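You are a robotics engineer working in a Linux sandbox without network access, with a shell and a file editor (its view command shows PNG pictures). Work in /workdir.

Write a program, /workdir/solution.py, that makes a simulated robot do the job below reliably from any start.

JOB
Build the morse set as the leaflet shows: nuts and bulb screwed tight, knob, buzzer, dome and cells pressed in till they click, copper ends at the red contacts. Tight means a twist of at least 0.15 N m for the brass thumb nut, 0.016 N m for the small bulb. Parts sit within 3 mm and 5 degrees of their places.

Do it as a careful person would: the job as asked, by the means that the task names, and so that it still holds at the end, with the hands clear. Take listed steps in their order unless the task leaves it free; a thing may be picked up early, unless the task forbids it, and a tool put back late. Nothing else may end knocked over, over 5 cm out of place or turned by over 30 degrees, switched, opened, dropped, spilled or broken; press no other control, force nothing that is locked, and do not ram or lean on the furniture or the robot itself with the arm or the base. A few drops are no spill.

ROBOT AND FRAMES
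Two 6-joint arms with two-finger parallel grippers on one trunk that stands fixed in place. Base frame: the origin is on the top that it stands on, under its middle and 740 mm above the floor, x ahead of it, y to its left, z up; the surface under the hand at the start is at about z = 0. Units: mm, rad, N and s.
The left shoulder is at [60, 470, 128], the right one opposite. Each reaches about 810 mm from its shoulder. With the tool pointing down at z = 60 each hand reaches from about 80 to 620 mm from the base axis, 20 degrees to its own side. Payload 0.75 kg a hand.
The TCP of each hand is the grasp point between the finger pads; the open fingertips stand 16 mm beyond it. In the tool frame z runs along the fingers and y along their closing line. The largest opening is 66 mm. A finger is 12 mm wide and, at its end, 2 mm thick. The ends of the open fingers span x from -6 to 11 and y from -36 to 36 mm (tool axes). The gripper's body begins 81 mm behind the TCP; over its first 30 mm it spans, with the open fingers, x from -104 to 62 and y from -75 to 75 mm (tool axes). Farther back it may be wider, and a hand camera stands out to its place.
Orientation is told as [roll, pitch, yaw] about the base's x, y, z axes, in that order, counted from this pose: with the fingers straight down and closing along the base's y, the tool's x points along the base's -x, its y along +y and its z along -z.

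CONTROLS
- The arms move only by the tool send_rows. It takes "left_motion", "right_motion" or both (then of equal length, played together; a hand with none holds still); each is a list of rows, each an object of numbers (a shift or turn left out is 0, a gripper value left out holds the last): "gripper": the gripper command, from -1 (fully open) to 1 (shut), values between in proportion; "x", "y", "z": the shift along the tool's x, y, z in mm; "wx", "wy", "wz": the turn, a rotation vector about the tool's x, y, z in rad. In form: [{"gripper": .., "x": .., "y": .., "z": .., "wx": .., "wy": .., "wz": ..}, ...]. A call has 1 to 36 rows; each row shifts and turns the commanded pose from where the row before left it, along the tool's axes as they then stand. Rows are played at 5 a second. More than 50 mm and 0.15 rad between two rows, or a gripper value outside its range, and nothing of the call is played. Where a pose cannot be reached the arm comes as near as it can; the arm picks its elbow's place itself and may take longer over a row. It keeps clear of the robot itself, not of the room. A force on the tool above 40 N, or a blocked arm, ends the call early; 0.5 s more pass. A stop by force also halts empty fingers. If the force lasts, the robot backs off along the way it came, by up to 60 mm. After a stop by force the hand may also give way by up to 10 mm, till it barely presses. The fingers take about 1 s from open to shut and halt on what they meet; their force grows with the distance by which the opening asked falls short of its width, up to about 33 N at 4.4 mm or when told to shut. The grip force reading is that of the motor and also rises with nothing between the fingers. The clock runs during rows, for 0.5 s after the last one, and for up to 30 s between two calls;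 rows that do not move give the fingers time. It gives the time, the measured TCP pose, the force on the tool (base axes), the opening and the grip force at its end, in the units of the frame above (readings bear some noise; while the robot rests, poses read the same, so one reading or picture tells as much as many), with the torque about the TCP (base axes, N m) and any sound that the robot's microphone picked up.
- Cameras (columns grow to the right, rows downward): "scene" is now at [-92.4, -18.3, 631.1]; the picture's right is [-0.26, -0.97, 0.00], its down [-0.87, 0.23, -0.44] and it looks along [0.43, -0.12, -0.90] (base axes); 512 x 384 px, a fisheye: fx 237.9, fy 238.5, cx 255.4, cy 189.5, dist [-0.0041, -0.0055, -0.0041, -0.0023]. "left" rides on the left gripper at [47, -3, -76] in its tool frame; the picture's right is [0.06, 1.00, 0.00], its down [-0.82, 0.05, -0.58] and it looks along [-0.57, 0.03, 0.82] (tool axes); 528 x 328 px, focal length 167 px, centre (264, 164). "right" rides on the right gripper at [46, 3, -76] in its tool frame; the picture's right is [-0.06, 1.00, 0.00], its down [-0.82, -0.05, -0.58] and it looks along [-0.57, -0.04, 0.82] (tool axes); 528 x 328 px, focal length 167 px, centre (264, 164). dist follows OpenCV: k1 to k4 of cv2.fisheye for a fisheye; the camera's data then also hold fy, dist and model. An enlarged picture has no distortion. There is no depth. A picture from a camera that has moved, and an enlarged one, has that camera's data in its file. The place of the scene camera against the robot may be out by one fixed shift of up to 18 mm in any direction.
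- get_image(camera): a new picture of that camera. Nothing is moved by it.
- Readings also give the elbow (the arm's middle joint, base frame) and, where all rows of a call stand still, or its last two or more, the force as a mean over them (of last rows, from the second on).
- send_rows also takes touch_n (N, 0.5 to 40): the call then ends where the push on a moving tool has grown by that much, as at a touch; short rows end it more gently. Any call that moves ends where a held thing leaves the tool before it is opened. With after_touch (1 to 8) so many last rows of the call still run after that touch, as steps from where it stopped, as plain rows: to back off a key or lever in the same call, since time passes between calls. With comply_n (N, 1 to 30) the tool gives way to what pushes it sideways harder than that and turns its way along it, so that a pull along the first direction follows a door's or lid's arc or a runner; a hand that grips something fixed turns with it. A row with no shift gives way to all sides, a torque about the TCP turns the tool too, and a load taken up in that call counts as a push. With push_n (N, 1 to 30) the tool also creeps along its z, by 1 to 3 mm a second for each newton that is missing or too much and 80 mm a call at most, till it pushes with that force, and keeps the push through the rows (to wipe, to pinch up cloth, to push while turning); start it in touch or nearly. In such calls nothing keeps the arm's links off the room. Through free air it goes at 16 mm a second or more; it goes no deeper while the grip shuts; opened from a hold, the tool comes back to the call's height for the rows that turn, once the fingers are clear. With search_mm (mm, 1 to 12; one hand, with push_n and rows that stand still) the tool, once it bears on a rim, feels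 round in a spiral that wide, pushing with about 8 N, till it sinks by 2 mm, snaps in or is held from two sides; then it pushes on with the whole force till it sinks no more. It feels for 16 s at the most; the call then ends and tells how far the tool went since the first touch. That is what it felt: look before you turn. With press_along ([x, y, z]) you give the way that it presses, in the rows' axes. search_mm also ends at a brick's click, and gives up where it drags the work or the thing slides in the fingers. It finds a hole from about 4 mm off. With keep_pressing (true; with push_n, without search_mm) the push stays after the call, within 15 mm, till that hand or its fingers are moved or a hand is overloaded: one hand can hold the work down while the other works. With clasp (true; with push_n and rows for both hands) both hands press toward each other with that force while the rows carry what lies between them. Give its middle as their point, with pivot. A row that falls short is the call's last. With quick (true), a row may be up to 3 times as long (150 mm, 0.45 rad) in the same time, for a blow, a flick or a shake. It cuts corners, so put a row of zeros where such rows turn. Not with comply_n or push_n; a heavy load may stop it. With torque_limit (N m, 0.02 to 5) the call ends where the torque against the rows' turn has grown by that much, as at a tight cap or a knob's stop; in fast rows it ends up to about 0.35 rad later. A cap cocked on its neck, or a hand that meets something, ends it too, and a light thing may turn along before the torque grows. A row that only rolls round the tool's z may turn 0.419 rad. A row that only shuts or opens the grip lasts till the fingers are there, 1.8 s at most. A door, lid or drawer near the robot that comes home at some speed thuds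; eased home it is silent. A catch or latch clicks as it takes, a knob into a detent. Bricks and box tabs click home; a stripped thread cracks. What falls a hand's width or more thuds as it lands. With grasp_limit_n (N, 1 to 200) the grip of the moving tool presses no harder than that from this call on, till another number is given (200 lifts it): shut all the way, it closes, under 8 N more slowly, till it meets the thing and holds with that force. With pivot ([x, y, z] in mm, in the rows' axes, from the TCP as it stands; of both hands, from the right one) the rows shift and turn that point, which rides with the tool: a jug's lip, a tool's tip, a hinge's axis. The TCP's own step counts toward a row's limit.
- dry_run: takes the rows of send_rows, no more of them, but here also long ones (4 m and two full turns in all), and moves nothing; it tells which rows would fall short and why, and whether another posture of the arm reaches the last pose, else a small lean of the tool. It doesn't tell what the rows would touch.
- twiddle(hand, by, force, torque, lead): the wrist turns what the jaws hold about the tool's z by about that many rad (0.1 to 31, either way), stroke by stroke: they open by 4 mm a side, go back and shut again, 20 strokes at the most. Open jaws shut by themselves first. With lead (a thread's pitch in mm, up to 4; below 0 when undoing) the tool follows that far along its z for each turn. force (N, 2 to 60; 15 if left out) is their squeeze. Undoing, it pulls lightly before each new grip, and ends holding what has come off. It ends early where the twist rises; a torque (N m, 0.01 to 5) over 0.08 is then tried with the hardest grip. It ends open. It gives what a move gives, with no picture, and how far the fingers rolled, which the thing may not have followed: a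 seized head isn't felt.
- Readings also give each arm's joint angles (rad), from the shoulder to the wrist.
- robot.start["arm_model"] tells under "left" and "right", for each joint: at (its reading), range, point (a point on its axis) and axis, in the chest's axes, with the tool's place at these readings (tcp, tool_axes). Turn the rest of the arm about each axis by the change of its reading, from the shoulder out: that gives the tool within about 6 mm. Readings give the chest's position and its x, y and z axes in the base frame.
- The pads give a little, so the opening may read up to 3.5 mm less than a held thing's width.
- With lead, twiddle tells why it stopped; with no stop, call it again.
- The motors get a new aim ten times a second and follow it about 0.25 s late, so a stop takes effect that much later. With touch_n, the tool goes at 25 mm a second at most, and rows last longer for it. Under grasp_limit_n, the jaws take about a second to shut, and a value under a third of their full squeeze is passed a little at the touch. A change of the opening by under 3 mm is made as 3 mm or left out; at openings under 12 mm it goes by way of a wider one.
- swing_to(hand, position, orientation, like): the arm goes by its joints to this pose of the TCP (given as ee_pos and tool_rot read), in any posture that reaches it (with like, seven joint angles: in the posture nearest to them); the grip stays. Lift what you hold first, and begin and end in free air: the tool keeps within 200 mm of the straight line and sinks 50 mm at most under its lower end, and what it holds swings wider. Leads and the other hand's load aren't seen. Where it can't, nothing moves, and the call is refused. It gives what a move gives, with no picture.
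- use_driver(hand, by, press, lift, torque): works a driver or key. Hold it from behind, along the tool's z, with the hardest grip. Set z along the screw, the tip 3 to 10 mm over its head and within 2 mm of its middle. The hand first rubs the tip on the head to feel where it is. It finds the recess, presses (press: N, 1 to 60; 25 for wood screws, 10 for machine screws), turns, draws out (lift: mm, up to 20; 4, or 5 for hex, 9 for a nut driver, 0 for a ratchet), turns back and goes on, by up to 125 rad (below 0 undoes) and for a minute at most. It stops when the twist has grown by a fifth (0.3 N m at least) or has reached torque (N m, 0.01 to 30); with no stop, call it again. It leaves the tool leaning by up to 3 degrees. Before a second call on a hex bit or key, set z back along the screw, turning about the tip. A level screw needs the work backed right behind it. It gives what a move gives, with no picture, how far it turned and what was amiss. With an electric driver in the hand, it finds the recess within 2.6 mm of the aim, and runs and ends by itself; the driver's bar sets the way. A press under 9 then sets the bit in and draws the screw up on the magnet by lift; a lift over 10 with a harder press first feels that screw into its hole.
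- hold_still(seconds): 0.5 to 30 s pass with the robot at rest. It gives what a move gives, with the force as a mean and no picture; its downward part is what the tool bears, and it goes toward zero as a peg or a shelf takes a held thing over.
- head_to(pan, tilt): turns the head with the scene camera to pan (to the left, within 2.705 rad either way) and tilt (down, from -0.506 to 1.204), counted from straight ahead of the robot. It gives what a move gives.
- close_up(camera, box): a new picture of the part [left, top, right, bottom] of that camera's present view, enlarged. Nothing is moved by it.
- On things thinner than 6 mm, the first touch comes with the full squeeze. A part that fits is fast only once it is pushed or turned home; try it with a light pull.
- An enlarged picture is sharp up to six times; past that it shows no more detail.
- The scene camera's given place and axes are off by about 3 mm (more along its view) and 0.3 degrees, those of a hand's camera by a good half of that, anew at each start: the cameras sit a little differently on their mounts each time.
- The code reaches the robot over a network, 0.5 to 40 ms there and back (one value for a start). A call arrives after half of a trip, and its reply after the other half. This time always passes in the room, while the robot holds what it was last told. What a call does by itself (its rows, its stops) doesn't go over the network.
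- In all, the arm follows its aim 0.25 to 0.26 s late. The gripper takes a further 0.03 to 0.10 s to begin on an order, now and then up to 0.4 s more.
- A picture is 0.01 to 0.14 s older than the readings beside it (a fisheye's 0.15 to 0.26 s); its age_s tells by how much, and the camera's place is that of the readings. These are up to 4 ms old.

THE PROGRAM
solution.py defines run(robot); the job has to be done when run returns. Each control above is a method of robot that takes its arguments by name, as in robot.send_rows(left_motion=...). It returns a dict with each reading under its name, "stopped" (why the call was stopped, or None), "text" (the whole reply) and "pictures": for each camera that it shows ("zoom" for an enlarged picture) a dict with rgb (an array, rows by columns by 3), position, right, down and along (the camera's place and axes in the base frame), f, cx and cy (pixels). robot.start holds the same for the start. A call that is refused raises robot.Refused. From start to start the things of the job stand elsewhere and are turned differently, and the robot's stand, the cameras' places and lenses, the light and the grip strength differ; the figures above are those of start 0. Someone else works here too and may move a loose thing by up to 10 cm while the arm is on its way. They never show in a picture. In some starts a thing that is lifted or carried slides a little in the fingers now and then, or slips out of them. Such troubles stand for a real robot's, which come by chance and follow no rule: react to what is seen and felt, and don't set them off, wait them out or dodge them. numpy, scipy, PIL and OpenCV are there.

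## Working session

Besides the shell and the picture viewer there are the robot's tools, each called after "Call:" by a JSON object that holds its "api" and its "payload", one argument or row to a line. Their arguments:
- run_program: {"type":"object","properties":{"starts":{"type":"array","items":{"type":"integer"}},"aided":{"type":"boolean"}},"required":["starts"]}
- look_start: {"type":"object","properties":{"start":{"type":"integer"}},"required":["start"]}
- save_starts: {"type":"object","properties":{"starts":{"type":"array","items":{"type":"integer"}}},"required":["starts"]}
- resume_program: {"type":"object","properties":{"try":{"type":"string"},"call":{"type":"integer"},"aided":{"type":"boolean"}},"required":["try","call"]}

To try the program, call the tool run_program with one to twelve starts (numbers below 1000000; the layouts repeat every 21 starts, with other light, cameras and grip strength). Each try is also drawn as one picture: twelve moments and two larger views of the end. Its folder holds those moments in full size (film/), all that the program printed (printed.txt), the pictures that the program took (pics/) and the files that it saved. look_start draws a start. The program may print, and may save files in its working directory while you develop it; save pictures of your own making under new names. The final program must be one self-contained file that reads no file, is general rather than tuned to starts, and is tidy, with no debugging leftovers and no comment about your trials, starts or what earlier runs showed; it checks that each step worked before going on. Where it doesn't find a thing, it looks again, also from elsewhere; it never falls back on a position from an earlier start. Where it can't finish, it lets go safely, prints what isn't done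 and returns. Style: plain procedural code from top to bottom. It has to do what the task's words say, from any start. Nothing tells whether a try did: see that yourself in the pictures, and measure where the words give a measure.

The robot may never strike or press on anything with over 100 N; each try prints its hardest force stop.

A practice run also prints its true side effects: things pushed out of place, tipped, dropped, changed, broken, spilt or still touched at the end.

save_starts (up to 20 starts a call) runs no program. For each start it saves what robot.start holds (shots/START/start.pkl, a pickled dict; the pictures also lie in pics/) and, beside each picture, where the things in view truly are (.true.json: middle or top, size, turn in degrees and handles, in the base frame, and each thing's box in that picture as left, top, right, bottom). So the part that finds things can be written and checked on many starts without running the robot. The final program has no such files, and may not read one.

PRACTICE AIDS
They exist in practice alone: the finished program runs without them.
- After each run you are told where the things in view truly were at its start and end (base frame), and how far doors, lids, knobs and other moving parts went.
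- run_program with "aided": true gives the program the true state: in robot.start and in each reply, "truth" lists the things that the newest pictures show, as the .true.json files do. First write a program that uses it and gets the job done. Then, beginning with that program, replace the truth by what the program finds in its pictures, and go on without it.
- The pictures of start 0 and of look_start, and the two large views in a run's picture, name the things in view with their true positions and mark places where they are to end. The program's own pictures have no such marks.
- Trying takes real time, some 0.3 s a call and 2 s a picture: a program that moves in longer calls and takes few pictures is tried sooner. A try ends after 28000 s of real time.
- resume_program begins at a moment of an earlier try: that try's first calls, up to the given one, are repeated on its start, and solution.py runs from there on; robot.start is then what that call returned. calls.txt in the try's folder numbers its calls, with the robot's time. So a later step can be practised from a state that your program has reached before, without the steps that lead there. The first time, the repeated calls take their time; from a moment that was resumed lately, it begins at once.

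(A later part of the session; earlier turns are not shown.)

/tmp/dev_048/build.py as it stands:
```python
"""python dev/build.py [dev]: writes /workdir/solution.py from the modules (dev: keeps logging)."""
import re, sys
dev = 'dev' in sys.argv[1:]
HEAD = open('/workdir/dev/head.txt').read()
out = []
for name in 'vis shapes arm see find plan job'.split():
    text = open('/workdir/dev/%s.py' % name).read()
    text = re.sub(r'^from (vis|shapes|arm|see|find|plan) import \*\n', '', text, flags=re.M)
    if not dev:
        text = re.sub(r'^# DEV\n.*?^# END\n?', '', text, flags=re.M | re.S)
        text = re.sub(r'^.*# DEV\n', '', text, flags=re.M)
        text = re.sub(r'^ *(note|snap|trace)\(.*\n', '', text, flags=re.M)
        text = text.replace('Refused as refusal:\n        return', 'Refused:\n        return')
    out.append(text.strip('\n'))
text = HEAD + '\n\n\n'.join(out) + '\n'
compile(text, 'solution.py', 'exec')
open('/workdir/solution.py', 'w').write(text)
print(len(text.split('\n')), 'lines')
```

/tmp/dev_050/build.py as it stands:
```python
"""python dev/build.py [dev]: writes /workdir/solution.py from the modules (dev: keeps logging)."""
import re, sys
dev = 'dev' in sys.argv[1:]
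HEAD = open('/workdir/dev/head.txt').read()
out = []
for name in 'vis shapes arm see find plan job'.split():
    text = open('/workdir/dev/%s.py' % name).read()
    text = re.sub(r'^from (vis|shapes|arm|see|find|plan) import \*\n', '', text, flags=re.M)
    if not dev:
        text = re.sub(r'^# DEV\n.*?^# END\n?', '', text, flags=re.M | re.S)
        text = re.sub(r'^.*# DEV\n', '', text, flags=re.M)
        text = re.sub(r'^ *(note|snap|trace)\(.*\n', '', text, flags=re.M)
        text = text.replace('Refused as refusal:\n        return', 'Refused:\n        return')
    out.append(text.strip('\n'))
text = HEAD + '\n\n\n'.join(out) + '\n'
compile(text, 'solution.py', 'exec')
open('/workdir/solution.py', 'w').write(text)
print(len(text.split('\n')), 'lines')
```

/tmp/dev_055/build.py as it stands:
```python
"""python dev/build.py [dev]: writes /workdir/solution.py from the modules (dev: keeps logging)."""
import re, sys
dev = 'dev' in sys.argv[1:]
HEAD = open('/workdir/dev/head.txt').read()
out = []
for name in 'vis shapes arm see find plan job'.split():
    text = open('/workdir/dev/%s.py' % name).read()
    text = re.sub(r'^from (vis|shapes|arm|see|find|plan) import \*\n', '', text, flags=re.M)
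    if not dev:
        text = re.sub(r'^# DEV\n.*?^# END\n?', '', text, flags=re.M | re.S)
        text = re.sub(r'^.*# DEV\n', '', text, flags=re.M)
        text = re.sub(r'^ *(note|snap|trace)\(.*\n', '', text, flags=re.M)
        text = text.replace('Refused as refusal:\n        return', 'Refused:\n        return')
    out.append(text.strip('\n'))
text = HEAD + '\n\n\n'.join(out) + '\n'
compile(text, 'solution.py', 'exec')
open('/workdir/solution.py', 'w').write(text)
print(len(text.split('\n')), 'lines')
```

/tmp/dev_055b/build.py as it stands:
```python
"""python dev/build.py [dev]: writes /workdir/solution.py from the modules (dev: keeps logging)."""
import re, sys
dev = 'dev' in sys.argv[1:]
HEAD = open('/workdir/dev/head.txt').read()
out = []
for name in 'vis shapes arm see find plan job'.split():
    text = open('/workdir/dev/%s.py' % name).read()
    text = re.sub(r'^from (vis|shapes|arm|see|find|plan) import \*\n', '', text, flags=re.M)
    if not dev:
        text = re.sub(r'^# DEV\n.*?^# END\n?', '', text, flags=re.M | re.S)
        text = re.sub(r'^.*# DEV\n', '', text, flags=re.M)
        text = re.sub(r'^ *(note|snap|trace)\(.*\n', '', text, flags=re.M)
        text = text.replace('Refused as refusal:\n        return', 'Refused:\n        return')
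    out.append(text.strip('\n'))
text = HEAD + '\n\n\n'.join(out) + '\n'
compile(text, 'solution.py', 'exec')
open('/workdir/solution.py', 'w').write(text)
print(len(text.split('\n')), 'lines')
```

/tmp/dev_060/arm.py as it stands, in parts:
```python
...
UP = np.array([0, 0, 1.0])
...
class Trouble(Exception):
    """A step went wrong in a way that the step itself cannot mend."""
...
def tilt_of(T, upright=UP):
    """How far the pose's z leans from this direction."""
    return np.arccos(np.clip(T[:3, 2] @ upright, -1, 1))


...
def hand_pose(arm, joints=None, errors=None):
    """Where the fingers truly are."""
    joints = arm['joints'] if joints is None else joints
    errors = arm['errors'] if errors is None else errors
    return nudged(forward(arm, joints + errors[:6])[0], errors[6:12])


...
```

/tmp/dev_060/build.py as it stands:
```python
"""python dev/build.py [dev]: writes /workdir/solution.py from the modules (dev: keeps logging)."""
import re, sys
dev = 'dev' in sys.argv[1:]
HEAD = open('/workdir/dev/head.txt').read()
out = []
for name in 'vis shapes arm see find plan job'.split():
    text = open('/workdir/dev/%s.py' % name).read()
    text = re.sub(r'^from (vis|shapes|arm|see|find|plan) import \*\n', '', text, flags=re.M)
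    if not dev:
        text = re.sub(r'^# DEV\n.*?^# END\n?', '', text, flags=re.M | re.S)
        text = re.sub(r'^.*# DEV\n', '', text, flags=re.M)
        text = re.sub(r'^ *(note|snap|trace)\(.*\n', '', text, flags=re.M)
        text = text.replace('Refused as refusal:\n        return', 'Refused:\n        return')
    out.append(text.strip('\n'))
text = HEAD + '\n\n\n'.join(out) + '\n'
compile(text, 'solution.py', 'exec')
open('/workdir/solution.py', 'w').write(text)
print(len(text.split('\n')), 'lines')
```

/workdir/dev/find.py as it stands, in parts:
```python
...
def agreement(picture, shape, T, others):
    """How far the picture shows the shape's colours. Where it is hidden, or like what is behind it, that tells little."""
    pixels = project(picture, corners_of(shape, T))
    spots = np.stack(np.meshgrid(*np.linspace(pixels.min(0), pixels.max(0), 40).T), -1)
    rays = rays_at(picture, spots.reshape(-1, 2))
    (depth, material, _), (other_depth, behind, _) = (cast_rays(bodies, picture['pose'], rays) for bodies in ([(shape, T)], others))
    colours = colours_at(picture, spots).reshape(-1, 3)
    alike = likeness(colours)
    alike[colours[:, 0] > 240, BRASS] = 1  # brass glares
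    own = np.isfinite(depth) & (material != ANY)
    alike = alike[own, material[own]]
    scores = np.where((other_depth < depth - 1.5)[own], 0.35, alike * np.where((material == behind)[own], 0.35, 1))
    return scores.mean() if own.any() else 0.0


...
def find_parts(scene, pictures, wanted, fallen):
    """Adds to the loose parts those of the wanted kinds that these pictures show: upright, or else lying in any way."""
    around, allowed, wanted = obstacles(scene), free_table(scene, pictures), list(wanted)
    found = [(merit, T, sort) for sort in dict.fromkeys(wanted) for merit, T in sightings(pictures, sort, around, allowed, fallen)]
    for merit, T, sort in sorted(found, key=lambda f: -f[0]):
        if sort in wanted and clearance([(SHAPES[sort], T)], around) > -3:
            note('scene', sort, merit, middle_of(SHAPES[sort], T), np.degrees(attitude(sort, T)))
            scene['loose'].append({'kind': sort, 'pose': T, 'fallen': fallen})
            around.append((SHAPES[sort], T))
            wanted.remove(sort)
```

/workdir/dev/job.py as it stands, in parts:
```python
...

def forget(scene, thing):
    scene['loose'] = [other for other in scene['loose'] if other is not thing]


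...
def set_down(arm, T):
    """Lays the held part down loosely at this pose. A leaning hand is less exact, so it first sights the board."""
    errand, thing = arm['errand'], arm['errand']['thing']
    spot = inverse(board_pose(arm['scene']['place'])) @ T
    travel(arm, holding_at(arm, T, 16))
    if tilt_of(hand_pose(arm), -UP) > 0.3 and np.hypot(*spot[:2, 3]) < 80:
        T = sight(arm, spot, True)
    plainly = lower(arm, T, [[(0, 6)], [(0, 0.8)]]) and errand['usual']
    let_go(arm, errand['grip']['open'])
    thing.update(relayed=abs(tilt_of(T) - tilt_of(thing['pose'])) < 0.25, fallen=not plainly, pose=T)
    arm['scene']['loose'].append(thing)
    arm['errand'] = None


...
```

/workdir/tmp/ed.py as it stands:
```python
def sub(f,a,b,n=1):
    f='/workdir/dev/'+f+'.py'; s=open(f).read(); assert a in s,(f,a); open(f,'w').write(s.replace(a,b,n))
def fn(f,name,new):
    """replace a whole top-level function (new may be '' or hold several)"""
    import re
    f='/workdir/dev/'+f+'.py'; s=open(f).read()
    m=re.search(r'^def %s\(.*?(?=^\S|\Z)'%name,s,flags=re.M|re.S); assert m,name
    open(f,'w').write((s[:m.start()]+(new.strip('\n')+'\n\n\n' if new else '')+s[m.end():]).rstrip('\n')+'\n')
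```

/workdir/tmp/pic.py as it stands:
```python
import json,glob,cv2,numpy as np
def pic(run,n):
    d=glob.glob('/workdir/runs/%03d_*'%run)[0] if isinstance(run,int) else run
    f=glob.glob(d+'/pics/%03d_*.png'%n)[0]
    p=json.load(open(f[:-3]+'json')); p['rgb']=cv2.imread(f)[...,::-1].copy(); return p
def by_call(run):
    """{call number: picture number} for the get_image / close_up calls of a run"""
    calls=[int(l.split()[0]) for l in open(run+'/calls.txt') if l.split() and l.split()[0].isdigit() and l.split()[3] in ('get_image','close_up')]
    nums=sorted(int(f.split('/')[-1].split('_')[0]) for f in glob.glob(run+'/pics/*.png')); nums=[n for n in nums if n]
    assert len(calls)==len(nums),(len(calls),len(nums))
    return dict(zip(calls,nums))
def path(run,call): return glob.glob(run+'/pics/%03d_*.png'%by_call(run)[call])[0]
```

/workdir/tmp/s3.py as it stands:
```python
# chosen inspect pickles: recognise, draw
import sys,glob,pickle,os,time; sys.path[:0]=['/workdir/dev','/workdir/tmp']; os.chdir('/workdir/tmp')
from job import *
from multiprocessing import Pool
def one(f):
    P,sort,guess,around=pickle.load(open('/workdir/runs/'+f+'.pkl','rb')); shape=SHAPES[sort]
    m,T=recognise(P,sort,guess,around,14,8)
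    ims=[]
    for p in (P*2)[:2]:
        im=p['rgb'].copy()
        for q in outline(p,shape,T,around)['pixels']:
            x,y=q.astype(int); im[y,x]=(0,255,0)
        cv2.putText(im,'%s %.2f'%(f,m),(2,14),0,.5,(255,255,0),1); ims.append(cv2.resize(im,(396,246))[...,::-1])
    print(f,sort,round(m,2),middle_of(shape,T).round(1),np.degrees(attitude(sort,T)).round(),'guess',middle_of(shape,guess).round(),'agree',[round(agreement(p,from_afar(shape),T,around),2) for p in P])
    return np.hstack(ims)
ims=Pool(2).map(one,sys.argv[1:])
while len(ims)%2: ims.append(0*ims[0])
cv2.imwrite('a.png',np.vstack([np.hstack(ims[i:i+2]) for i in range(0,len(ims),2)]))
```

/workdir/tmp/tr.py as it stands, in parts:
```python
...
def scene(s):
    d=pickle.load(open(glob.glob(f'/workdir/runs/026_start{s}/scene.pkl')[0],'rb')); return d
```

```bash
cd /workdir/tmp; cat > e1.py <<'E'
from ed import *
sub('find', """    alike = alike[own, material[own]]
    scores = np.where((other_depth < depth - 1.5)[own], 0.35, alike * np.where((material == behind)[own], 0.35, 1))
    return scores.mean() if own.any() else 0.0
""", """    telling = ((material != behind) & (other_depth > depth - 1.5))[own]
    scores = alike[own, material[own]] / max(1, own.sum())
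    return scores[telling].sum() + scores[~telling].sum() * min(0.4, 2.5 * scores[telling].sum())
""")
E
python e1.py;  OMP_NUM_THREADS=1 python c3.py '060_start1:nut 2' '060_start15:nut 2' '060_start18:nut 2' '060_start18:nut 1';  OMP_NUM_THREADS=1 python s3.py 060_start1/inspect{772,902,992,1062,1132,842}  060_start15/inspect{775,653,843,592} | sed 's/np.float64//g'; cat f5.py
```

```text
060_start15:nut 2
   scene nut 0.39 [86.86  9.43 41.31] [114.02  40.99   0.  ]
   TRUTH nut 2 [93.0, 2.0, 42.0] yaw 111.0 tilt 34
   TRUTH nut 2 [96.0, 48.0, 39.0] yaw 117.0 tilt 0   17 s
060_start1:nut 2
   scene nut 0.43 [125.88  37.69  41.31] [98.1  40.99  0.  ]
   TRUTH nut 2 [129.0, 81.0, 39.0] yaw -20.0 tilt 0
   TRUTH nut 2 [127.0, 35.0, 42.0] yaw 141.0 tilt 35   17 s
060_start18:nut 1
   scene nut 0.63 [143.95 257.72  11.27] [4.785e+01 1.000e-02 0.000e+00]
   scene nut 0.62 [108.51 186.16  11.27] [5.895e+01 1.000e-02 0.000e+00]
   TRUTH nut 1 [146.0, 259.0, 11.0] yaw 78.0 tilt 0
   TRUTH nut 1 [110.0, 188.0, 11.0] yaw 91.0 tilt 0   19 s
060_start18:nut 2
   scene nut 0.41 [107.58  28.14  45.76] [-0.74 67.14  0.  ]
   TRUTH nut 2 [128.0, 127.0, 20.0] yaw 149.0 tilt 58
   TRUTH nut 2 [112.0, 91.0, 39.0] yaw 117.0 tilt 0   20 s
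060_start1/inspect992 nut 0.38 [126.8  37.2  42.8] [103.  41.   0.] guess [132.  36.  43.] agree [(0.49), (0.49)]
060_start1/inspect1062 nut 0.42 [127.1  38.9  43.8] [110.  32.   0.] guess [134.  39.  43.] agree [(0.49), (0.49)]
060_start1/inspect1132 nut 0.26 [128.4  84.6  40.9] [-92.   4.   0.] guess [126.  97.  57.] agree [(0.27), (0.09)]
060_start1/inspect842 nut 0.33 [128.5  84.9  40.7] [-88.   5.   0.] guess [129.  89.  53.] agree [(0.36), (0.19)]
060_start1/inspect772 nut 0.44 [126.9  37.1  42.3] [100.  41.   0.] guess [131.  37.  40.] agree [(0.49), (0.49)]
060_start1/inspect902 nut 0.45 [127.2  39.   43.6] [112.  32.   0.] guess [130.  37.  41.] agree [(0.48), (0.5)]
060_start15/inspect775 nut 0.3 [  98.  -133.8   28.9] [  3. 122.   0.] guess [  96. -137.   43.] agree [(0.73), (0.75)]
060_start15/inspect653 nut 0.43 [ 101.5 -134.1   23.1] [ 1. 94.  0.] guess [  96. -137.   43.] agree [(0.78), (0.8)]
060_start15/inspect843 nut 0.45 [ 101.9 -134.1   22.2] [ 3. 95.  0.] guess [  96. -137.   43.] agree [(0.77), (0.79)]
060_start15/inspect592 nut 0.28 [ 195.  -131.8   27.1] [-149.  172.    0.] guess [ 184. -137.   44.] agree [(0.49), (0.63)]
# offline finder vs truth for runs: leaflet + parts
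import sys,time,os,glob,json,re; sys.path[:0]=['/workdir/dev','/workdir/tmp']; os.chdir('/workdir/tmp')
from job import *
from pic import pic
import find
LOGS=[]
find.note=lambda *a: LOGS.append(a)
NAMES={'spacer':'spacer block','strip':'brass strip','nut':'brass thumb nut','cell':'round cell','knob':'key knob','buzzer':'buzzer','bulb':'small bulb','dome':'lamp dome'}
def truth(run):
    n=int(re.search(r'start(\d+)',run).group(1))%21
    d=json.load(open('/workdir/shots/%d/pics/000_scene.true.json'%n))
    return d['things'] if isinstance(d,dict) else d
def zooms(run):
    Z=[pic(run,int(f.split("/")[-1][:3])) for f in sorted(glob.glob(run+"/pics/*zoom.png"))[:3]]
    for z in Z: z['pose']=camera_pose(z)
    return Z
if __name__=='__main__':
  for s in sys.argv[1:]:
   for run in sorted(glob.glob('/workdir/runs/'+s)):
    Z=zooms(run); tr=truth(run); LOGS.clear()
    scene={'place':np.array([170.0,0,-np.pi/2]),'leaflet':pose((400,0,0)),'loose':[],'fitted':{},'trays':[],'mistakes':[]}; t0=time.time()
    find_board(scene,Z); t1=time.time(); find_parts(scene,Z,map(kind,SEATS),False)
    L=[t for t in tr if 'leaflet' in t['name']]
    c=apply(scene['leaflet'],(96.5,0,0))
    print(run[-11:],'t %.1f %.1f'%(t1-t0,time.time()-t1),'leaflet err',(c[:2]-L[0]['centre'][:2]).round(0) if L else None, round(np.degrees(heading(scene['leaflet']))-L[0]['yaw']-90,1) if L else None, end=' | ')
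    for a in LOGS:
        if a[0]=='light': print(a[1].round(2),end=' ')
        if a[0]=='scene':
            d=min((np.hypot(*(a[3][:2]-t['centre'][:2])) for t in tr if t['name']==NAMES[a[1]]),default=-1)
            print('%s %.2f%s'%(a[1],a[2],'' if d<14 else ' !!%.0f'%d),end=' ')
    print('n',len(scene['loose']))
```

```bash
cd /workdir/tmp; cat > e1.py <<'E'
from ed import *
sub('find', """    for merit, T, sort in sorted(found, key=lambda f: -f[0]):
""", """    doubts = [0.3 * any(np.linalg.norm((T - U)[:2, 3]) < 20 for U in scene['missed']) for _, T, _ in found]
    for _, (merit, T, sort) in sorted(zip(doubts, found), key=lambda pair: pair[0] - pair[1][0]):
""")
sub('job', """                forget(scene, thing)
    raise Trouble('no %s is in sight' % sort)""", """                forget(scene, thing)
                scene['missed'].append(thing['pose'])
    raise Trouble('no %s is in sight' % sort)""")
sub('job', """    if tilt_of(hand_pose(arm), -UP) > 0.3 and np.hypot(*spot[:2, 3]) < 80:
""", """    if tilt_of(hand_pose(arm), -UP) > 0.3 and np.hypot(*spot[:2, 3]) < 80 and not errand['setbacks']:
""")
E
python e1.py; OMP_NUM_THREADS=1 python f5.py '051_*' 2>&1 | cut -c1-220
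```

```text
Traceback (most recent call last):
  File "/workdir/tmp/f5.py", line 22, in <module>
    find_board(scene,Z); t1=time.time(); find_parts(scene,Z,map(kind,SEATS),False)
                                         ~~~~~~~~~~^^^^^^^^^^^^^^^^^^^^^^^^^^^^^^^
  File "/workdir/dev/find.py", line 293, in find_parts
    doubts = [0.3 * any(np.linalg.norm((T - U)[:2, 3]) < 20 for U in scene['missed']) for _, T, _ in found]
                                                                     ~~~~~^^^^^^^^^^
KeyError: 'missed'
```

```bash
cd /workdir/tmp; sed -i "s/'mistakes':\[\]/'missed':[]/" f5.py; OMP_NUM_THREADS=1 python f5.py '051_*' 2>&1 | cut -c1-220; cd ..; python dev/build.py dev; tail -5 solution.py
```

```text
051_start22 t 9.6 17.9 leaflet err [  6. -63.] -1.0 | knob 0.99 spacer 0.97 buzzer 0.92 dome 0.80 bulb 0.78 strip 0.77 cell 0.76 cell 0.69 nut 0.64 nut 0.63 n 10
051_start23 t 9.9 17.0 leaflet err [-4. -6.] 0.0 | knob 0.99 spacer 0.97 buzzer 0.88 bulb 0.83 dome 0.80 strip 0.76 cell 0.74 cell 0.71 nut 0.65 nut 0.65 n 10
051_start24 t 9.1 17.3 leaflet err [ 15. -38.] 0.0 | knob 0.98 spacer 0.94 buzzer 0.88 bulb 0.85 cell 0.77 cell 0.72 strip 0.71 dome 0.70 nut 0.58 nut 0.57 n 10
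051_start25 t 9.4 17.7 leaflet err [ -3. -53.] -1.0 | spacer 0.95 knob 0.93 buzzer 0.89 bulb 0.82 dome 0.79 strip 0.74 cell 0.66 nut 0.62 nut 0.61 cell 0.61 n 10
051_start26 t 8.3 18.3 leaflet err [-2. -3.] -1.0 | knob 0.99 spacer 0.95 buzzer 0.88 bulb 0.81 dome 0.78 cell 0.74 strip 0.68 cell 0.66 nut 0.58 nut 0.57 n 10
051_start27 t 9.5 18.4 leaflet err [-6. -5.] 0.0 | knob 0.98 spacer 0.97 buzzer 0.86 bulb 0.81 dome 0.77 strip 0.74 cell 0.72 cell 0.67 nut 0.57 nut 0.56 n 10
051_start28 t 5.5 10.9 leaflet err [17. 33.] 0.0 | knob 0.99 spacer 0.97 buzzer 0.90 bulb 0.84 dome 0.81 strip 0.75 cell 0.71 cell 0.64 nut 0.57 nut 0.56 n 10
051_start31 t 8.2 16.5 leaflet err [ 0. -8.] 0.0 | spacer 0.97 knob 0.92 buzzer 0.91 bulb 0.85 dome 0.80 cell 0.73 cell 0.68 strip 0.67 nut 0.61 nut 0.59 n 10
051_start32 t 8.7 14.5 leaflet err None None | spacer 0.97 knob 0.92 buzzer 0.88 bulb 0.83 dome 0.79 cell 0.72 strip 0.71 cell 0.67 nut 0.62 nut 0.59 n 10
051_start33 t 7.8 15.4 leaflet err [-2.  4.] -1.0 | spacer 0.96 knob 0.92 buzzer 0.90 bulb 0.83 dome 0.80 strip 0.70 cell 0.70 cell 0.68 nut 0.62 nut 0.53 n 10
1955 lines
    sc['trays'] = [(KEY_TRAY if len(t) == len(KEY_TRAY) else LAMP_TRAY, T) for t, T in sc['trays']]
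    sc.setdefault('missed', [])
    for t in sc['loose']: t.setdefault('fallen', False)
    return arms
# END
```

Call:
{"api": "run_program", "payload": {
  "starts": [34,35,36,37,38,39,40,41,42,43]
}}

```text
start 34: the program ran to its end; ended at 1116 s after 675 calls; force stops 0; side effects: none; picture: runs/061_start34/film.png
truly, at the start (base frame, mm): morse board middle [150.0, -32.0, 20.0], turned -90.0 degrees; spacer block middle [233.0, 190.0, 10.0], turned 0.0 degrees; brass strip middle [165.0, 265.0, 21.0], turned 0.0 degrees; brass thumb nut middle [153.0, 189.0, 11.0], turned 90.0 degrees; brass thumb nut middle [107.0, 189.0, 11.0], turned 90.0 degrees; round cell middle [225.0, -258.0, 17.0], turned -95.0 degrees; round cell middle [219.0, -328.0, 17.0], turned 85.0 degrees; key knob middle [62.0, 189.0, 15.0], turned 90.0 degrees; buzzer middle [151.0, -247.0, 14.0], turned 85.0 degrees; lamp dome middle [144.0, -326.0, 23.0], turned 85.0 degrees; orange t-shirt middle [289.0, 547.0, 31.0], its own corners (two of the hem, then the upper outer ends) [[321.0, 558.0, 9.0], [295.0, 565.0, 1.0], [231.0, 633.0, 1.0], [316.0, 447.0, 2.0]], the middle of its top edge [245.0, 530.0, 2.0], 21% lying open; buzzer parts tray middle [172.0, -289.0, 7.0], turned -95.0 degrees; magnifying glass middle [630.0, 560.0, 9.0], turned -65.0 degrees; morse set leaflet middle [444.0, -67.0, 133.0], turned -99.0 degrees; tape measure middle [650.0, -530.0, 33.0], turned -70.0 degrees; key parts tray middle [165.0, 225.0, 10.0], turned -90.0 degrees
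truly, at the end (base frame, mm): morse board middle [153.0, -17.0, 20.0], turned -96.0 degrees; spacer block middle [105.0, 56.0, 24.0], turned -96.0 degrees; brass strip middle [99.0, -7.0, 35.0], turned -96.0 degrees; brass thumb nut middle [108.0, 83.0, 39.0], turned 166.0 degrees; brass thumb nut middle [103.0, 28.0, 39.0], turned 163.0 degrees; round cell middle [197.0, 70.0, 35.0], turned -96.0 degrees; round cell middle [192.0, 13.0, 34.0], turned -96.0 degrees; key knob middle [89.0, -96.0, 42.0], turned -7.0 degrees; buzzer middle [190.0, -49.0, 28.0], turned 80.0 degrees; lamp dome middle [184.0, -113.0, 41.0], turned 103.0 degrees; orange t-shirt middle [289.0, 547.0, 31.0], its own corners (two of the hem, then the upper outer ends) [[321.0, 558.0, 9.0], [295.0, 565.0, 1.0], [231.0, 633.0, 1.0], [316.0, 447.0, 2.0]], the middle of its top edge [245.0, 530.0, 2.0], 21% lying open; buzzer parts tray middle [172.0, -289.0, 7.0], turned -95.0 degrees; key parts tray middle [165.0, 225.0, 10.0], turned -90.0 degrees; tape measure middle [650.0, -530.0, 33.0], turned -70.0 degrees; magnifying glass middle [630.0, 560.0, 9.0], turned -65.0 degrees; offcut bin middle [620.0, -680.0, 63.0], turned -90.0 degrees
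dome: the dome does not go on
The morse set is built.

start 35: the program ran to its end; ended at 1111 s after 683 calls; force stops 0; side effects: none; picture: runs/061_start35/film.png
truly, at the start (base frame, mm): morse board middle [178.0, -44.0, 20.0], turned -85.0 degrees; spacer block middle [233.0, 190.0, 10.0], turned 0.0 degrees; brass strip middle [165.0, 265.0, 21.0], turned 0.0 degrees; brass thumb nut middle [153.0, 189.0, 11.0], turned 90.0 degrees; brass thumb nut middle [107.0, 189.0, 11.0], turned 90.0 degrees; round cell middle [219.0, -267.0, 17.0], turned -90.0 degrees; round cell middle [219.0, -337.0, 17.0], turned 90.0 degrees; key knob middle [62.0, 189.0, 15.0], turned 90.0 degrees; buzzer middle [144.0, -262.0, 14.0], turned 90.0 degrees; lamp dome middle [144.0, -342.0, 23.0], turned 90.0 degrees; orange t-shirt middle [289.0, 547.0, 31.0], its own corners (two of the hem, then the upper outer ends) [[321.0, 558.0, 9.0], [295.0, 565.0, 1.0], [231.0, 633.0, 1.0], [316.0, 447.0, 2.0]], the middle of its top edge [245.0, 530.0, 2.0], 21% lying open; magnifying glass middle [630.0, 560.0, 9.0], turned -65.0 degrees; buzzer parts tray middle [169.0, -302.0, 7.0], turned -90.0 degrees; morse set leaflet middle [439.0, -83.0, 133.0], turned -93.0 degrees; key parts tray middle [165.0, 225.0, 10.0], turned -90.0 degrees
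truly, at the end (base frame, mm): morse board middle [180.0, -30.0, 20.0], turned -92.0 degrees; spacer block middle [128.0, 39.0, 24.0], turned -92.0 degrees; brass strip middle [126.0, -23.0, 35.0], turned -92.0 degrees; brass thumb nut middle [128.0, 67.0, 39.0], turned 79.0 degrees; brass thumb nut middle [127.0, 12.0, 39.0], turned 167.0 degrees; round cell middle [218.0, 61.0, 34.0], turned -91.0 degrees; round cell middle [216.0, 3.0, 34.0], turned -91.0 degrees; key knob middle [123.0, -113.0, 42.0], turned -5.0 degrees; buzzer middle [220.0, -59.0, 28.0], turned 89.0 degrees; lamp dome middle [218.0, -123.0, 41.0], turned 26.0 degrees; orange t-shirt middle [289.0, 547.0, 31.0], its own corners (two of the hem, then the upper outer ends) [[321.0, 558.0, 9.0], [295.0, 565.0, 1.0], [231.0, 633.0, 1.0], [316.0, 447.0, 2.0]], the middle of its top edge [245.0, 530.0, 2.0], 21% lying open; buzzer parts tray middle [169.0, -302.0, 7.0], turned -90.0 degrees; key parts tray middle [165.0, 225.0, 10.0], turned -90.0 degrees; tape measure middle [650.0, -530.0, 33.0], turned -70.0 degrees; magnifying glass middle [630.0, 560.0, 9.0], turned -65.0 degrees; offcut bin middle [620.0, -680.0, 63.0], turned -90.0 degrees
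nut 1: the nut is not where it was
The morse set is built.

start 36: the program ran to its end; ended at 1490 s after 893 calls; force stops 0; side effects: none; picture: runs/061_start36/film.png
truly, at the start (base frame, mm): morse board middle [152.0, -48.0, 20.0], turned -89.0 degrees; spacer block middle [233.0, 188.0, 10.0], turned -2.0 degrees; brass strip middle [167.0, 265.0, 21.0], turned -2.0 degrees; brass thumb nut middle [153.0, 190.0, 11.0], turned 88.0 degrees; brass thumb nut middle [107.0, 191.0, 11.0], turned 88.0 degrees; round cell middle [225.0, -267.0, 17.0], turned -94.0 degrees; round cell middle [221.0, -337.0, 17.0], turned 86.0 degrees; key knob middle [62.0, 193.0, 15.0], turned 88.0 degrees; buzzer middle [150.0, -257.0, 14.0], turned 86.0 degrees; lamp dome middle [145.0, -337.0, 23.0], turned 86.0 degrees; orange t-shirt middle [289.0, 547.0, 31.0], its own corners (two of the hem, then the upper outer ends) [[321.0, 558.0, 9.0], [295.0, 565.0, 1.0], [231.0, 633.0, 1.0], [316.0, 447.0, 2.0]], the middle of its top edge [245.0, 530.0, 2.0], 21% lying open; buzzer parts tray middle [173.0, -299.0, 7.0], turned -94.0 degrees; magnifying glass middle [630.0, 560.0, 9.0], turned -65.0 degrees; tape measure middle [650.0, -530.0, 33.0], turned -70.0 degrees; key parts tray middle [166.0, 225.0, 10.0], turned -92.0 degrees
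truly, at the end (base frame, mm): morse board middle [151.0, -54.0, 20.0], turned -94.0 degrees; spacer block middle [101.0, 19.0, 24.0], turned -95.0 degrees; brass strip middle [97.0, -44.0, 35.0], turned -95.0 degrees; brass thumb nut middle [104.0, 45.0, 39.0], turned 165.0 degrees; brass thumb nut middle [99.0, -9.0, 39.0], turned 118.0 degrees; round cell middle [193.0, 35.0, 34.0], turned -94.0 degrees; round cell middle [189.0, -22.0, 34.0], turned -94.0 degrees; key knob middle [90.0, -134.0, 42.0], turned -6.0 degrees; buzzer middle [189.0, -85.0, 28.0], turned 83.0 degrees; lamp dome middle [184.0, -148.0, 41.0], turned 24.0 degrees; orange t-shirt middle [289.0, 547.0, 31.0], its own corners (two of the hem, then the upper outer ends) [[321.0, 558.0, 9.0], [295.0, 565.0, 1.0], [231.0, 633.0, 1.0], [316.0, 447.0, 2.0]], the middle of its top edge [245.0, 530.0, 2.0], 21% lying open; buzzer parts tray middle [173.0, -299.0, 7.0], turned -94.0 degrees; key parts tray middle [166.0, 225.0, 10.0], turned -92.0 degrees; magnifying glass middle [630.0, 560.0, 9.0], turned -65.0 degrees; tape measure middle [650.0, -530.0, 33.0], turned -70.0 degrees
bulb: stopped in row 18 (right hand): the held thing left the tool; the commanded pose is now the measured one
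cell 2: stopped in row 27 (right hand): the held thing left the tool; the commanded pose is now the measured one
cell 2: no hand can take the cell where it lies
The morse set is built.

start 37: the program ran to its end; ended at 1044 s after 628 calls; force stops 0; side effects: none; picture: runs/061_start37/film.png
truly, at the start (base frame, mm): morse board middle [178.0, -37.0, 20.0], turned -95.0 degrees; spacer block middle [235.0, 195.0, 10.0], turned 2.0 degrees; brass strip middle [164.0, 267.0, 21.0], turned 2.0 degrees; brass thumb nut middle [155.0, 191.0, 11.0], turned 92.0 degrees; brass thumb nut middle [110.0, 189.0, 11.0], turned 92.0 degrees; round cell middle [225.0, -250.0, 17.0], turned -90.0 degrees; round cell middle [225.0, -320.0, 17.0], turned 90.0 degrees; key knob middle [65.0, 187.0, 15.0], turned 92.0 degrees; buzzer middle [150.0, -245.0, 14.0], turned 90.0 degrees; lamp dome middle [150.0, -325.0, 23.0], turned 90.0 degrees; morse set leaflet middle [409.0, -127.0, 133.0], turned -88.0 degrees; key parts tray middle [166.0, 227.0, 10.0], turned -88.0 degrees; buzzer parts tray middle [175.0, -285.0, 7.0], turned -90.0 degrees
truly, at the end (base frame, mm): morse board middle [184.0, -27.0, 20.0], turned -100.0 degrees; spacer block middle [142.0, 49.0, 24.0], turned 80.0 degrees; brass strip middle [131.0, -12.0, 35.0], turned -100.0 degrees; brass thumb nut middle [146.0, 76.0, 39.0], turned 159.0 degrees; brass thumb nut middle [136.0, 22.0, 39.0], turned 160.0 degrees; round cell middle [234.0, 58.0, 34.0], turned -100.0 degrees; round cell middle [224.0, 1.0, 34.0], turned -100.0 degrees; key knob middle [115.0, -101.0, 42.0], turned -11.0 degrees; buzzer middle [218.0, -61.0, 28.0], turned 80.0 degrees; lamp dome middle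 [207.0, -124.0, 41.0], turned 78.0 degrees; orange t-shirt middle [289.0, 547.0, 31.0], its own corners (two of the hem, then the upper outer ends) [[321.0, 558.0, 9.0], [295.0, 565.0, 1.0], [231.0, 633.0, 1.0], [316.0, 447.0, 2.0]], the middle of its top edge [245.0, 530.0, 2.0], 21% lying open; buzzer parts tray middle [175.0, -285.0, 7.0], turned -90.0 degrees; key parts tray middle [166.0, 227.0, 10.0], turned -88.0 degrees; morse set leaflet middle [409.0, -127.0, 133.0], turned -88.0 degrees; tape measure middle [650.0, -530.0, 33.0], turned -70.0 degrees; magnifying glass middle [630.0, 560.0, 9.0], turned -65.0 degrees
The morse set is built.

start 38: the program ran to its end; ended at 1121 s after 723 calls; force stops 0; side effects: none; picture: runs/061_start38/film.png
truly, at the start (base frame, mm): morse board middle [161.0, -51.0, 20.0], turned -86.0 degrees; spacer block middle [233.0, 190.0, 10.0], turned 0.0 degrees; brass strip middle [165.0, 265.0, 21.0], turned 0.0 degrees; brass thumb nut middle [153.0, 189.0, 11.0], turned 90.0 degrees; brass thumb nut middle [107.0, 189.0, 11.0], turned 90.0 degrees; round cell middle [225.0, -250.0, 17.0], turned -90.0 degrees; round cell middle [225.0, -320.0, 17.0], turned 90.0 degrees; key knob middle [62.0, 189.0, 15.0], turned 90.0 degrees; buzzer middle [150.0, -245.0, 14.0], turned 90.0 degrees; lamp dome middle [150.0, -325.0, 23.0], turned 90.0 degrees; orange t-shirt middle [289.0, 547.0, 31.0], its own corners (two of the hem, then the upper outer ends) [[321.0, 558.0, 9.0], [295.0, 565.0, 1.0], [231.0, 633.0, 1.0], [316.0, 447.0, 2.0]], the middle of its top edge [245.0, 530.0, 2.0], 21% lying open; magnifying glass middle [630.0, 560.0, 9.0], turned -65.0 degrees; buzzer parts tray middle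 [175.0, -285.0, 7.0], turned -90.0 degrees; morse set leaflet middle [440.0, -74.0, 133.0], turned -90.0 degrees; key parts tray middle [165.0, 225.0, 10.0], turned -90.0 degrees
truly, at the end (base frame, mm): morse board middle [154.0, -31.0, 20.0], turned -96.0 degrees; spacer block middle [107.0, 42.0, 24.0], turned -96.0 degrees; brass strip middle [100.0, -21.0, 35.0], turned -96.0 degrees; brass thumb nut middle [109.0, 69.0, 39.0], turned 163.0 degrees; brass thumb nut middle [103.0, 14.0, 39.0], turned 160.0 degrees; round cell middle [198.0, 57.0, 34.0], turned -96.0 degrees; round cell middle [192.0, -1.0, 34.0], turned -96.0 degrees; key knob middle [90.0, -110.0, 42.0], turned -9.0 degrees; buzzer middle [191.0, -63.0, 28.0], turned 85.0 degrees; lamp dome middle [184.0, -127.0, 41.0], turned 81.0 degrees; orange t-shirt middle [289.0, 547.0, 31.0], its own corners (two of the hem, then the upper outer ends) [[321.0, 558.0, 9.0], [295.0, 565.0, 1.0], [231.0, 633.0, 1.0], [316.0, 447.0, 2.0]], the middle of its top edge [245.0, 530.0, 2.0], 21% lying open; buzzer parts tray middle [175.0, -285.0, 7.0], turned -90.0 degrees; key parts tray middle [165.0, 225.0, 10.0], turned -90.0 degrees; tape measure middle [650.0, -530.0, 33.0], turned -70.0 degrees; magnifying glass middle [630.0, 560.0, 9.0], turned -65.0 degrees; offcut bin middle [620.0, -680.0, 63.0], turned -90.0 degrees
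The morse set is built.

start 39: the program ran to its end; ended at 1200 s after 693 calls; force stops 0; side effects: none; picture: runs/061_start39/film.png
truly, at the start (base frame, mm): morse board middle [159.0, -10.0, 20.0], turned -91.0 degrees; spacer block middle [236.0, 192.0, 10.0], turned 1.0 degrees; brass strip middle [166.0, 265.0, 21.0], turned 1.0 degrees; brass thumb nut middle [156.0, 189.0, 11.0], turned 91.0 degrees; brass thumb nut middle [110.0, 188.0, 11.0], turned 91.0 degrees; round cell middle [229.0, -253.0, 17.0], turned -93.0 degrees; round cell middle [225.0, -323.0, 17.0], turned 87.0 degrees; key knob middle [65.0, 187.0, 15.0], turned 91.0 degrees; buzzer middle [154.0, -245.0, 14.0], turned 87.0 degrees; lamp dome middle [150.0, -324.0, 23.0], turned 87.0 degrees; morse set leaflet middle [443.0, 23.0, 133.0], turned -97.0 degrees; key parts tray middle [167.0, 225.0, 10.0], turned -89.0 degrees; buzzer parts tray middle [177.0, -286.0, 7.0], turned -93.0 degrees
truly, at the end (base frame, mm): morse board middle [160.0, -6.0, 20.0], turned -94.0 degrees; spacer block middle [111.0, 65.0, 24.0], turned 85.0 degrees; brass strip middle [105.0, 2.0, 35.0], turned -96.0 degrees; brass thumb nut middle [113.0, 93.0, 39.0], turned 164.0 degrees; brass thumb nut middle [108.0, 38.0, 39.0], turned 165.0 degrees; round cell middle [202.0, 83.0, 34.0], turned -94.0 degrees; round cell middle [198.0, 25.0, 34.0], turned -94.0 degrees; key knob middle [96.0, -87.0, 42.0], turned 27.0 degrees; buzzer middle [198.0, -37.0, 28.0], turned 83.0 degrees; lamp dome middle [193.0, -101.0, 41.0], turned 27.0 degrees; orange t-shirt middle [289.0, 547.0, 31.0], its own corners (two of the hem, then the upper outer ends) [[321.0, 558.0, 9.0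], [295.0, 565.0, 1.0], [231.0, 633.0, 1.0], [316.0, 447.0, 2.0]], the middle of its top edge [245.0, 530.0, 2.0], 21% lying open; buzzer parts tray middle [177.0, -285.0, 7.0], turned -93.0 degrees; key parts tray middle [167.0, 225.0, 10.0], turned -89.0 degrees; magnifying glass middle [630.0, 560.0, 9.0], turned -65.0 degrees; tape measure middle [650.0, -530.0, 33.0], turned -70.0 degrees; offcut bin middle [620.0, -680.0, 63.0], turned -90.0 degrees
strip: stopped in row 19 (left hand): the held thing left the tool; the commanded pose is now the measured one
The morse set is built.

start 40: the program ran to its end; ended at 1159 s after 683 calls; force stops 0; side effects: none; picture: runs/061_start40/film.png
truly, at the start (base frame, mm): morse board middle [160.0, -25.0, 20.0], turned -86.0 degrees; spacer block middle [230.0, 198.0, 10.0], turned -1.0 degrees; brass strip middle [164.0, 275.0, 21.0], turned -1.0 degrees; brass thumb nut middle [150.0, 199.0, 11.0], turned 89.0 degrees; brass thumb nut middle [104.0, 200.0, 11.0], turned 89.0 degrees; round cell middle [219.0, -249.0, 17.0], turned -84.0 degrees; round cell middle [225.0, -319.0, 17.0], turned 96.0 degrees; key knob middle [59.0, 201.0, 15.0], turned 89.0 degrees; buzzer middle [143.0, -251.0, 14.0], turned 96.0 degrees; lamp dome middle [151.0, -331.0, 23.0], turned 96.0 degrees; morse set leaflet middle [438.0, -66.0, 133.0], turned -93.0 degrees; key parts tray middle [163.0, 235.0, 10.0], turned -91.0 degrees; buzzer parts tray middle [172.0, -289.0, 7.0], turned -84.0 degrees; tape measure middle [650.0, -530.0, 33.0], turned -70.0 degrees; offcut bin middle [620.0, -680.0, 63.0], turned -90.0 degrees
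truly, at the end (base frame, mm): morse board middle [162.0, -19.0, 20.0], turned -92.0 degrees; spacer block middle [109.0, 50.0, 24.0], turned -92.0 degrees; brass strip middle [107.0, -12.0, 35.0], turned -93.0 degrees; brass thumb nut middle [110.0, 78.0, 39.0], turned 170.0 degrees; brass thumb nut middle [108.0, 23.0, 39.0], turned 169.0 degrees; round cell middle [200.0, 72.0, 34.0], turned -92.0 degrees; round cell middle [198.0, 14.0, 34.0], turned -92.0 degrees; key knob middle [103.0, -101.0, 42.0], turned -5.0 degrees; buzzer middle [201.0, -48.0, 28.0], turned 93.0 degrees; lamp dome middle [198.0, -112.0, 41.0], turned 98.0 degrees; orange t-shirt middle [289.0, 547.0, 31.0], its own corners (two of the hem, then the upper outer ends) [[321.0, 558.0, 9.0], [295.0, 565.0, 1.0], [231.0, 633.0, 1.0], [316.0, 447.0, 2.0]], the middle of its top edge [245.0, 530.0, 2.0], 21% lying open; buzzer parts tray middle [172.0, -289.0, 7.0], turned -84.0 degrees; key parts tray middle [163.0, 235.0, 10.0], turned -91.0 degrees; tape measure middle [650.0, -530.0, 33.0], turned -70.0 degrees; magnifying glass middle [630.0, 560.0, 9.0], turned -65.0 degrees; offcut bin middle [620.0, -680.0, 63.0], turned -90.0 degrees
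strip: stopped in row 20 (left hand): the held thing left the tool; the commanded pose is now the measured one
The morse set is built.

start 41: the program ran to its end; ended at 982 s after 587 calls; force stops 0; side effects: none; picture: runs/061_start41/film.png
truly, at the start (base frame, mm): morse board middle [176.0, -23.0, 20.0], turned -99.0 degrees; spacer block middle [233.0, 190.0, 10.0], turned 0.0 degrees; brass strip middle [165.0, 265.0, 21.0], turned 0.0 degrees; brass thumb nut middle [153.0, 189.0, 11.0], turned 90.0 degrees; brass thumb nut middle [107.0, 189.0, 11.0], turned 90.0 degrees; round cell middle [227.0, -228.0, 17.0], turned -90.0 degrees; round cell middle [227.0, -298.0, 17.0], turned 90.0 degrees; key knob middle [62.0, 189.0, 15.0], turned 90.0 degrees; buzzer middle [152.0, -223.0, 14.0], turned 90.0 degrees; lamp dome middle [152.0, -303.0, 23.0], turned 90.0 degrees; morse set leaflet middle [444.0, -64.0, 133.0], turned -83.0 degrees; key parts tray middle [165.0, 225.0, 10.0], turned -90.0 degrees; buzzer parts tray middle [177.0, -263.0, 7.0], turned -90.0 degrees; tape measure middle [650.0, -530.0, 33.0], turned -70.0 degrees
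truly, at the end (base frame, mm): morse board middle [172.0, -17.0, 20.0], turned -101.0 degrees; spacer block middle [130.0, 59.0, 24.0], turned 79.0 degrees; brass strip middle [119.0, -2.0, 35.0], turned -101.0 degrees; brass thumb nut middle [136.0, 86.0, 39.0], turned 164.0 degrees; brass thumb nut middle [126.0, 32.0, 39.0], turned 159.0 degrees; round cell middle [224.0, 67.0, 34.0], turned -101.0 degrees; round cell middle [213.0, 10.0, 34.0], turned -100.0 degrees; key knob middle [102.0, -90.0, 42.0], turned 108.0 degrees; buzzer middle [206.0, -52.0, 28.0], turned 78.0 degrees; small bulb middle [195.0, -115.0, 37.0], turned 138.0 degrees; lamp dome middle [195.0, -115.0, 41.0], turned 82.0 degrees; orange t-shirt middle [289.0, 547.0, 31.0], its own corners (two of the hem, then the upper outer ends) [[321.0, 558.0, 9.0], [295.0, 565.0, 1.0], [231.0, 633.0, 1.0], [316.0, 447.0, 2.0]], the middle of its top edge [245.0, 530.0, 2.0], 21% lying open; buzzer parts tray middle [177.0, -263.0, 7.0], turned -90.0 degrees; key parts tray middle [165.0, 225.0, 10.0], turned -90.0 degrees; tape measure middle [650.0, -530.0, 33.0], turned -70.0 degrees; magnifying glass middle [630.0, 560.0, 9.0], turned -65.0 degrees
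The morse set is built.

start 42: the program ran to its end; ended at 1021 s after 625 calls; force stops 0; side effects: none; picture: runs/061_start42/film.png
truly, at the start (base frame, mm): morse board middle [176.0, -44.0, 20.0], turned -88.0 degrees; spacer block middle [233.0, 190.0, 10.0], turned 0.0 degrees; brass strip middle [165.0, 265.0, 21.0], turned 0.0 degrees; brass thumb nut middle [153.0, 189.0, 11.0], turned 90.0 degrees; brass thumb nut middle [107.0, 189.0, 11.0], turned 90.0 degrees; round cell middle [225.0, -250.0, 17.0], turned -90.0 degrees; round cell middle [225.0, -320.0, 17.0], turned 90.0 degrees; key knob middle [62.0, 189.0, 15.0], turned 90.0 degrees; buzzer middle [150.0, -245.0, 14.0], turned 90.0 degrees; lamp dome middle [150.0, -325.0, 23.0], turned 90.0 degrees; morse set leaflet middle [437.0, 33.0, 133.0], turned -85.0 degrees; key parts tray middle [165.0, 225.0, 10.0], turned -90.0 degrees; buzzer parts tray middle [175.0, -285.0, 7.0], turned -90.0 degrees
truly, at the end (base frame, mm): morse board middle [177.0, -42.0, 20.0], turned -91.0 degrees; spacer block middle [123.0, 28.0, 24.0], turned -92.0 degrees; brass strip middle [122.0, -35.0, 35.0], turned -92.0 degrees; brass thumb nut middle [124.0, 55.0, 39.0], turned 152.0 degrees; brass thumb nut middle [123.0, 0.0, 39.0], turned 154.0 degrees; round cell middle [214.0, 49.0, 34.0], turned -91.0 degrees; round cell middle [213.0, -9.0, 34.0], turned -91.0 degrees; key knob middle [119.0, -125.0, 42.0], turned -3.0 degrees; buzzer middle [216.0, -71.0, 28.0], turned 88.0 degrees; lamp dome middle [215.0, -135.0, 41.0], turned 60.0 degrees; orange t-shirt middle [289.0, 547.0, 31.0], its own corners (two of the hem, then the upper outer ends) [[321.0, 558.0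, 9.0], [295.0, 565.0, 1.0], [231.0, 633.0, 1.0], [316.0, 447.0, 2.0]], the middle of its top edge [245.0, 530.0, 2.0], 21% lying open; buzzer parts tray middle [175.0, -285.0, 7.0], turned -90.0 degrees; key parts tray middle [165.0, 225.0, 10.0], turned -90.0 degrees; tape measure middle [650.0, -530.0, 33.0], turned -70.0 degrees; magnifying glass middle [630.0, 560.0, 9.0], turned -65.0 degrees; offcut bin middle [620.0, -680.0, 63.0], turned -90.0 degrees
The morse set is built.

start 43: the program ran to its end; ended at 1056 s after 642 calls; force stops 0; side effects: none; picture: runs/061_start43/film.png
truly, at the start (base frame, mm): morse board middle [183.0, -18.0, 20.0], turned -90.0 degrees; spacer block middle [233.0, 190.0, 10.0], turned 0.0 degrees; brass strip middle [165.0, 265.0, 21.0], turned 0.0 degrees; brass thumb nut middle [153.0, 189.0, 11.0], turned 90.0 degrees; brass thumb nut middle [107.0, 189.0, 11.0], turned 90.0 degrees; round cell middle [218.0, -271.0, 17.0], turned -92.0 degrees; round cell middle [215.0, -340.0, 17.0], turned 88.0 degrees; key knob middle [62.0, 189.0, 15.0], turned 90.0 degrees; buzzer middle [143.0, -263.0, 14.0], turned 88.0 degrees; lamp dome middle [140.0, -343.0, 23.0], turned 88.0 degrees; morse set leaflet middle [415.0, -15.0, 133.0], turned -89.0 degrees; key parts tray middle [165.0, 225.0, 10.0], turned -90.0 degrees; buzzer parts tray middle [167.0, -304.0, 7.0], turned -92.0 degrees
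truly, at the end (base frame, mm): morse board middle [176.0, 1.0, 20.0], turned -96.0 degrees; spacer block middle [129.0, 74.0, 24.0], turned -96.0 degrees; brass strip middle [122.0, 12.0, 35.0], turned -97.0 degrees; brass thumb nut middle [131.0, 102.0, 39.0], turned 162.0 degrees; brass thumb nut middle [125.0, 47.0, 39.0], turned 159.0 degrees; round cell middle [221.0, 89.0, 35.0], turned -96.0 degrees; round cell middle [214.0, 31.0, 34.0], turned -96.0 degrees; key knob middle [111.0, -77.0, 42.0], turned 24.0 degrees; buzzer middle [212.0, -31.0, 28.0], turned 81.0 degrees; lamp dome middle [205.0, -94.0, 41.0], turned 19.0 degrees; orange t-shirt middle [289.0, 547.0, 31.0], its own corners (two of the hem, then the upper outer ends) [[321.0, 558.0, 9.0], [295.0, 565.0, 1.0], [231.0, 633.0, 1.0], [316.0, 447.0, 2.0]], the middle of its top edge [245.0, 530.0, 2.0], 21% lying open; buzzer parts tray middle [167.0, -304.0, 7.0], turned -92.0 degrees; key parts tray middle [165.0, 225.0, 10.0], turned -90.0 degrees; tape measure middle [650.0, -530.0, 33.0], turned -70.0 degrees; magnifying glass middle [630.0, 560.0, 9.0], turned -65.0 degrees; offcut bin middle [620.0, -680.0, 63.0], turned -90.0 degrees
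The morse set is built.
```

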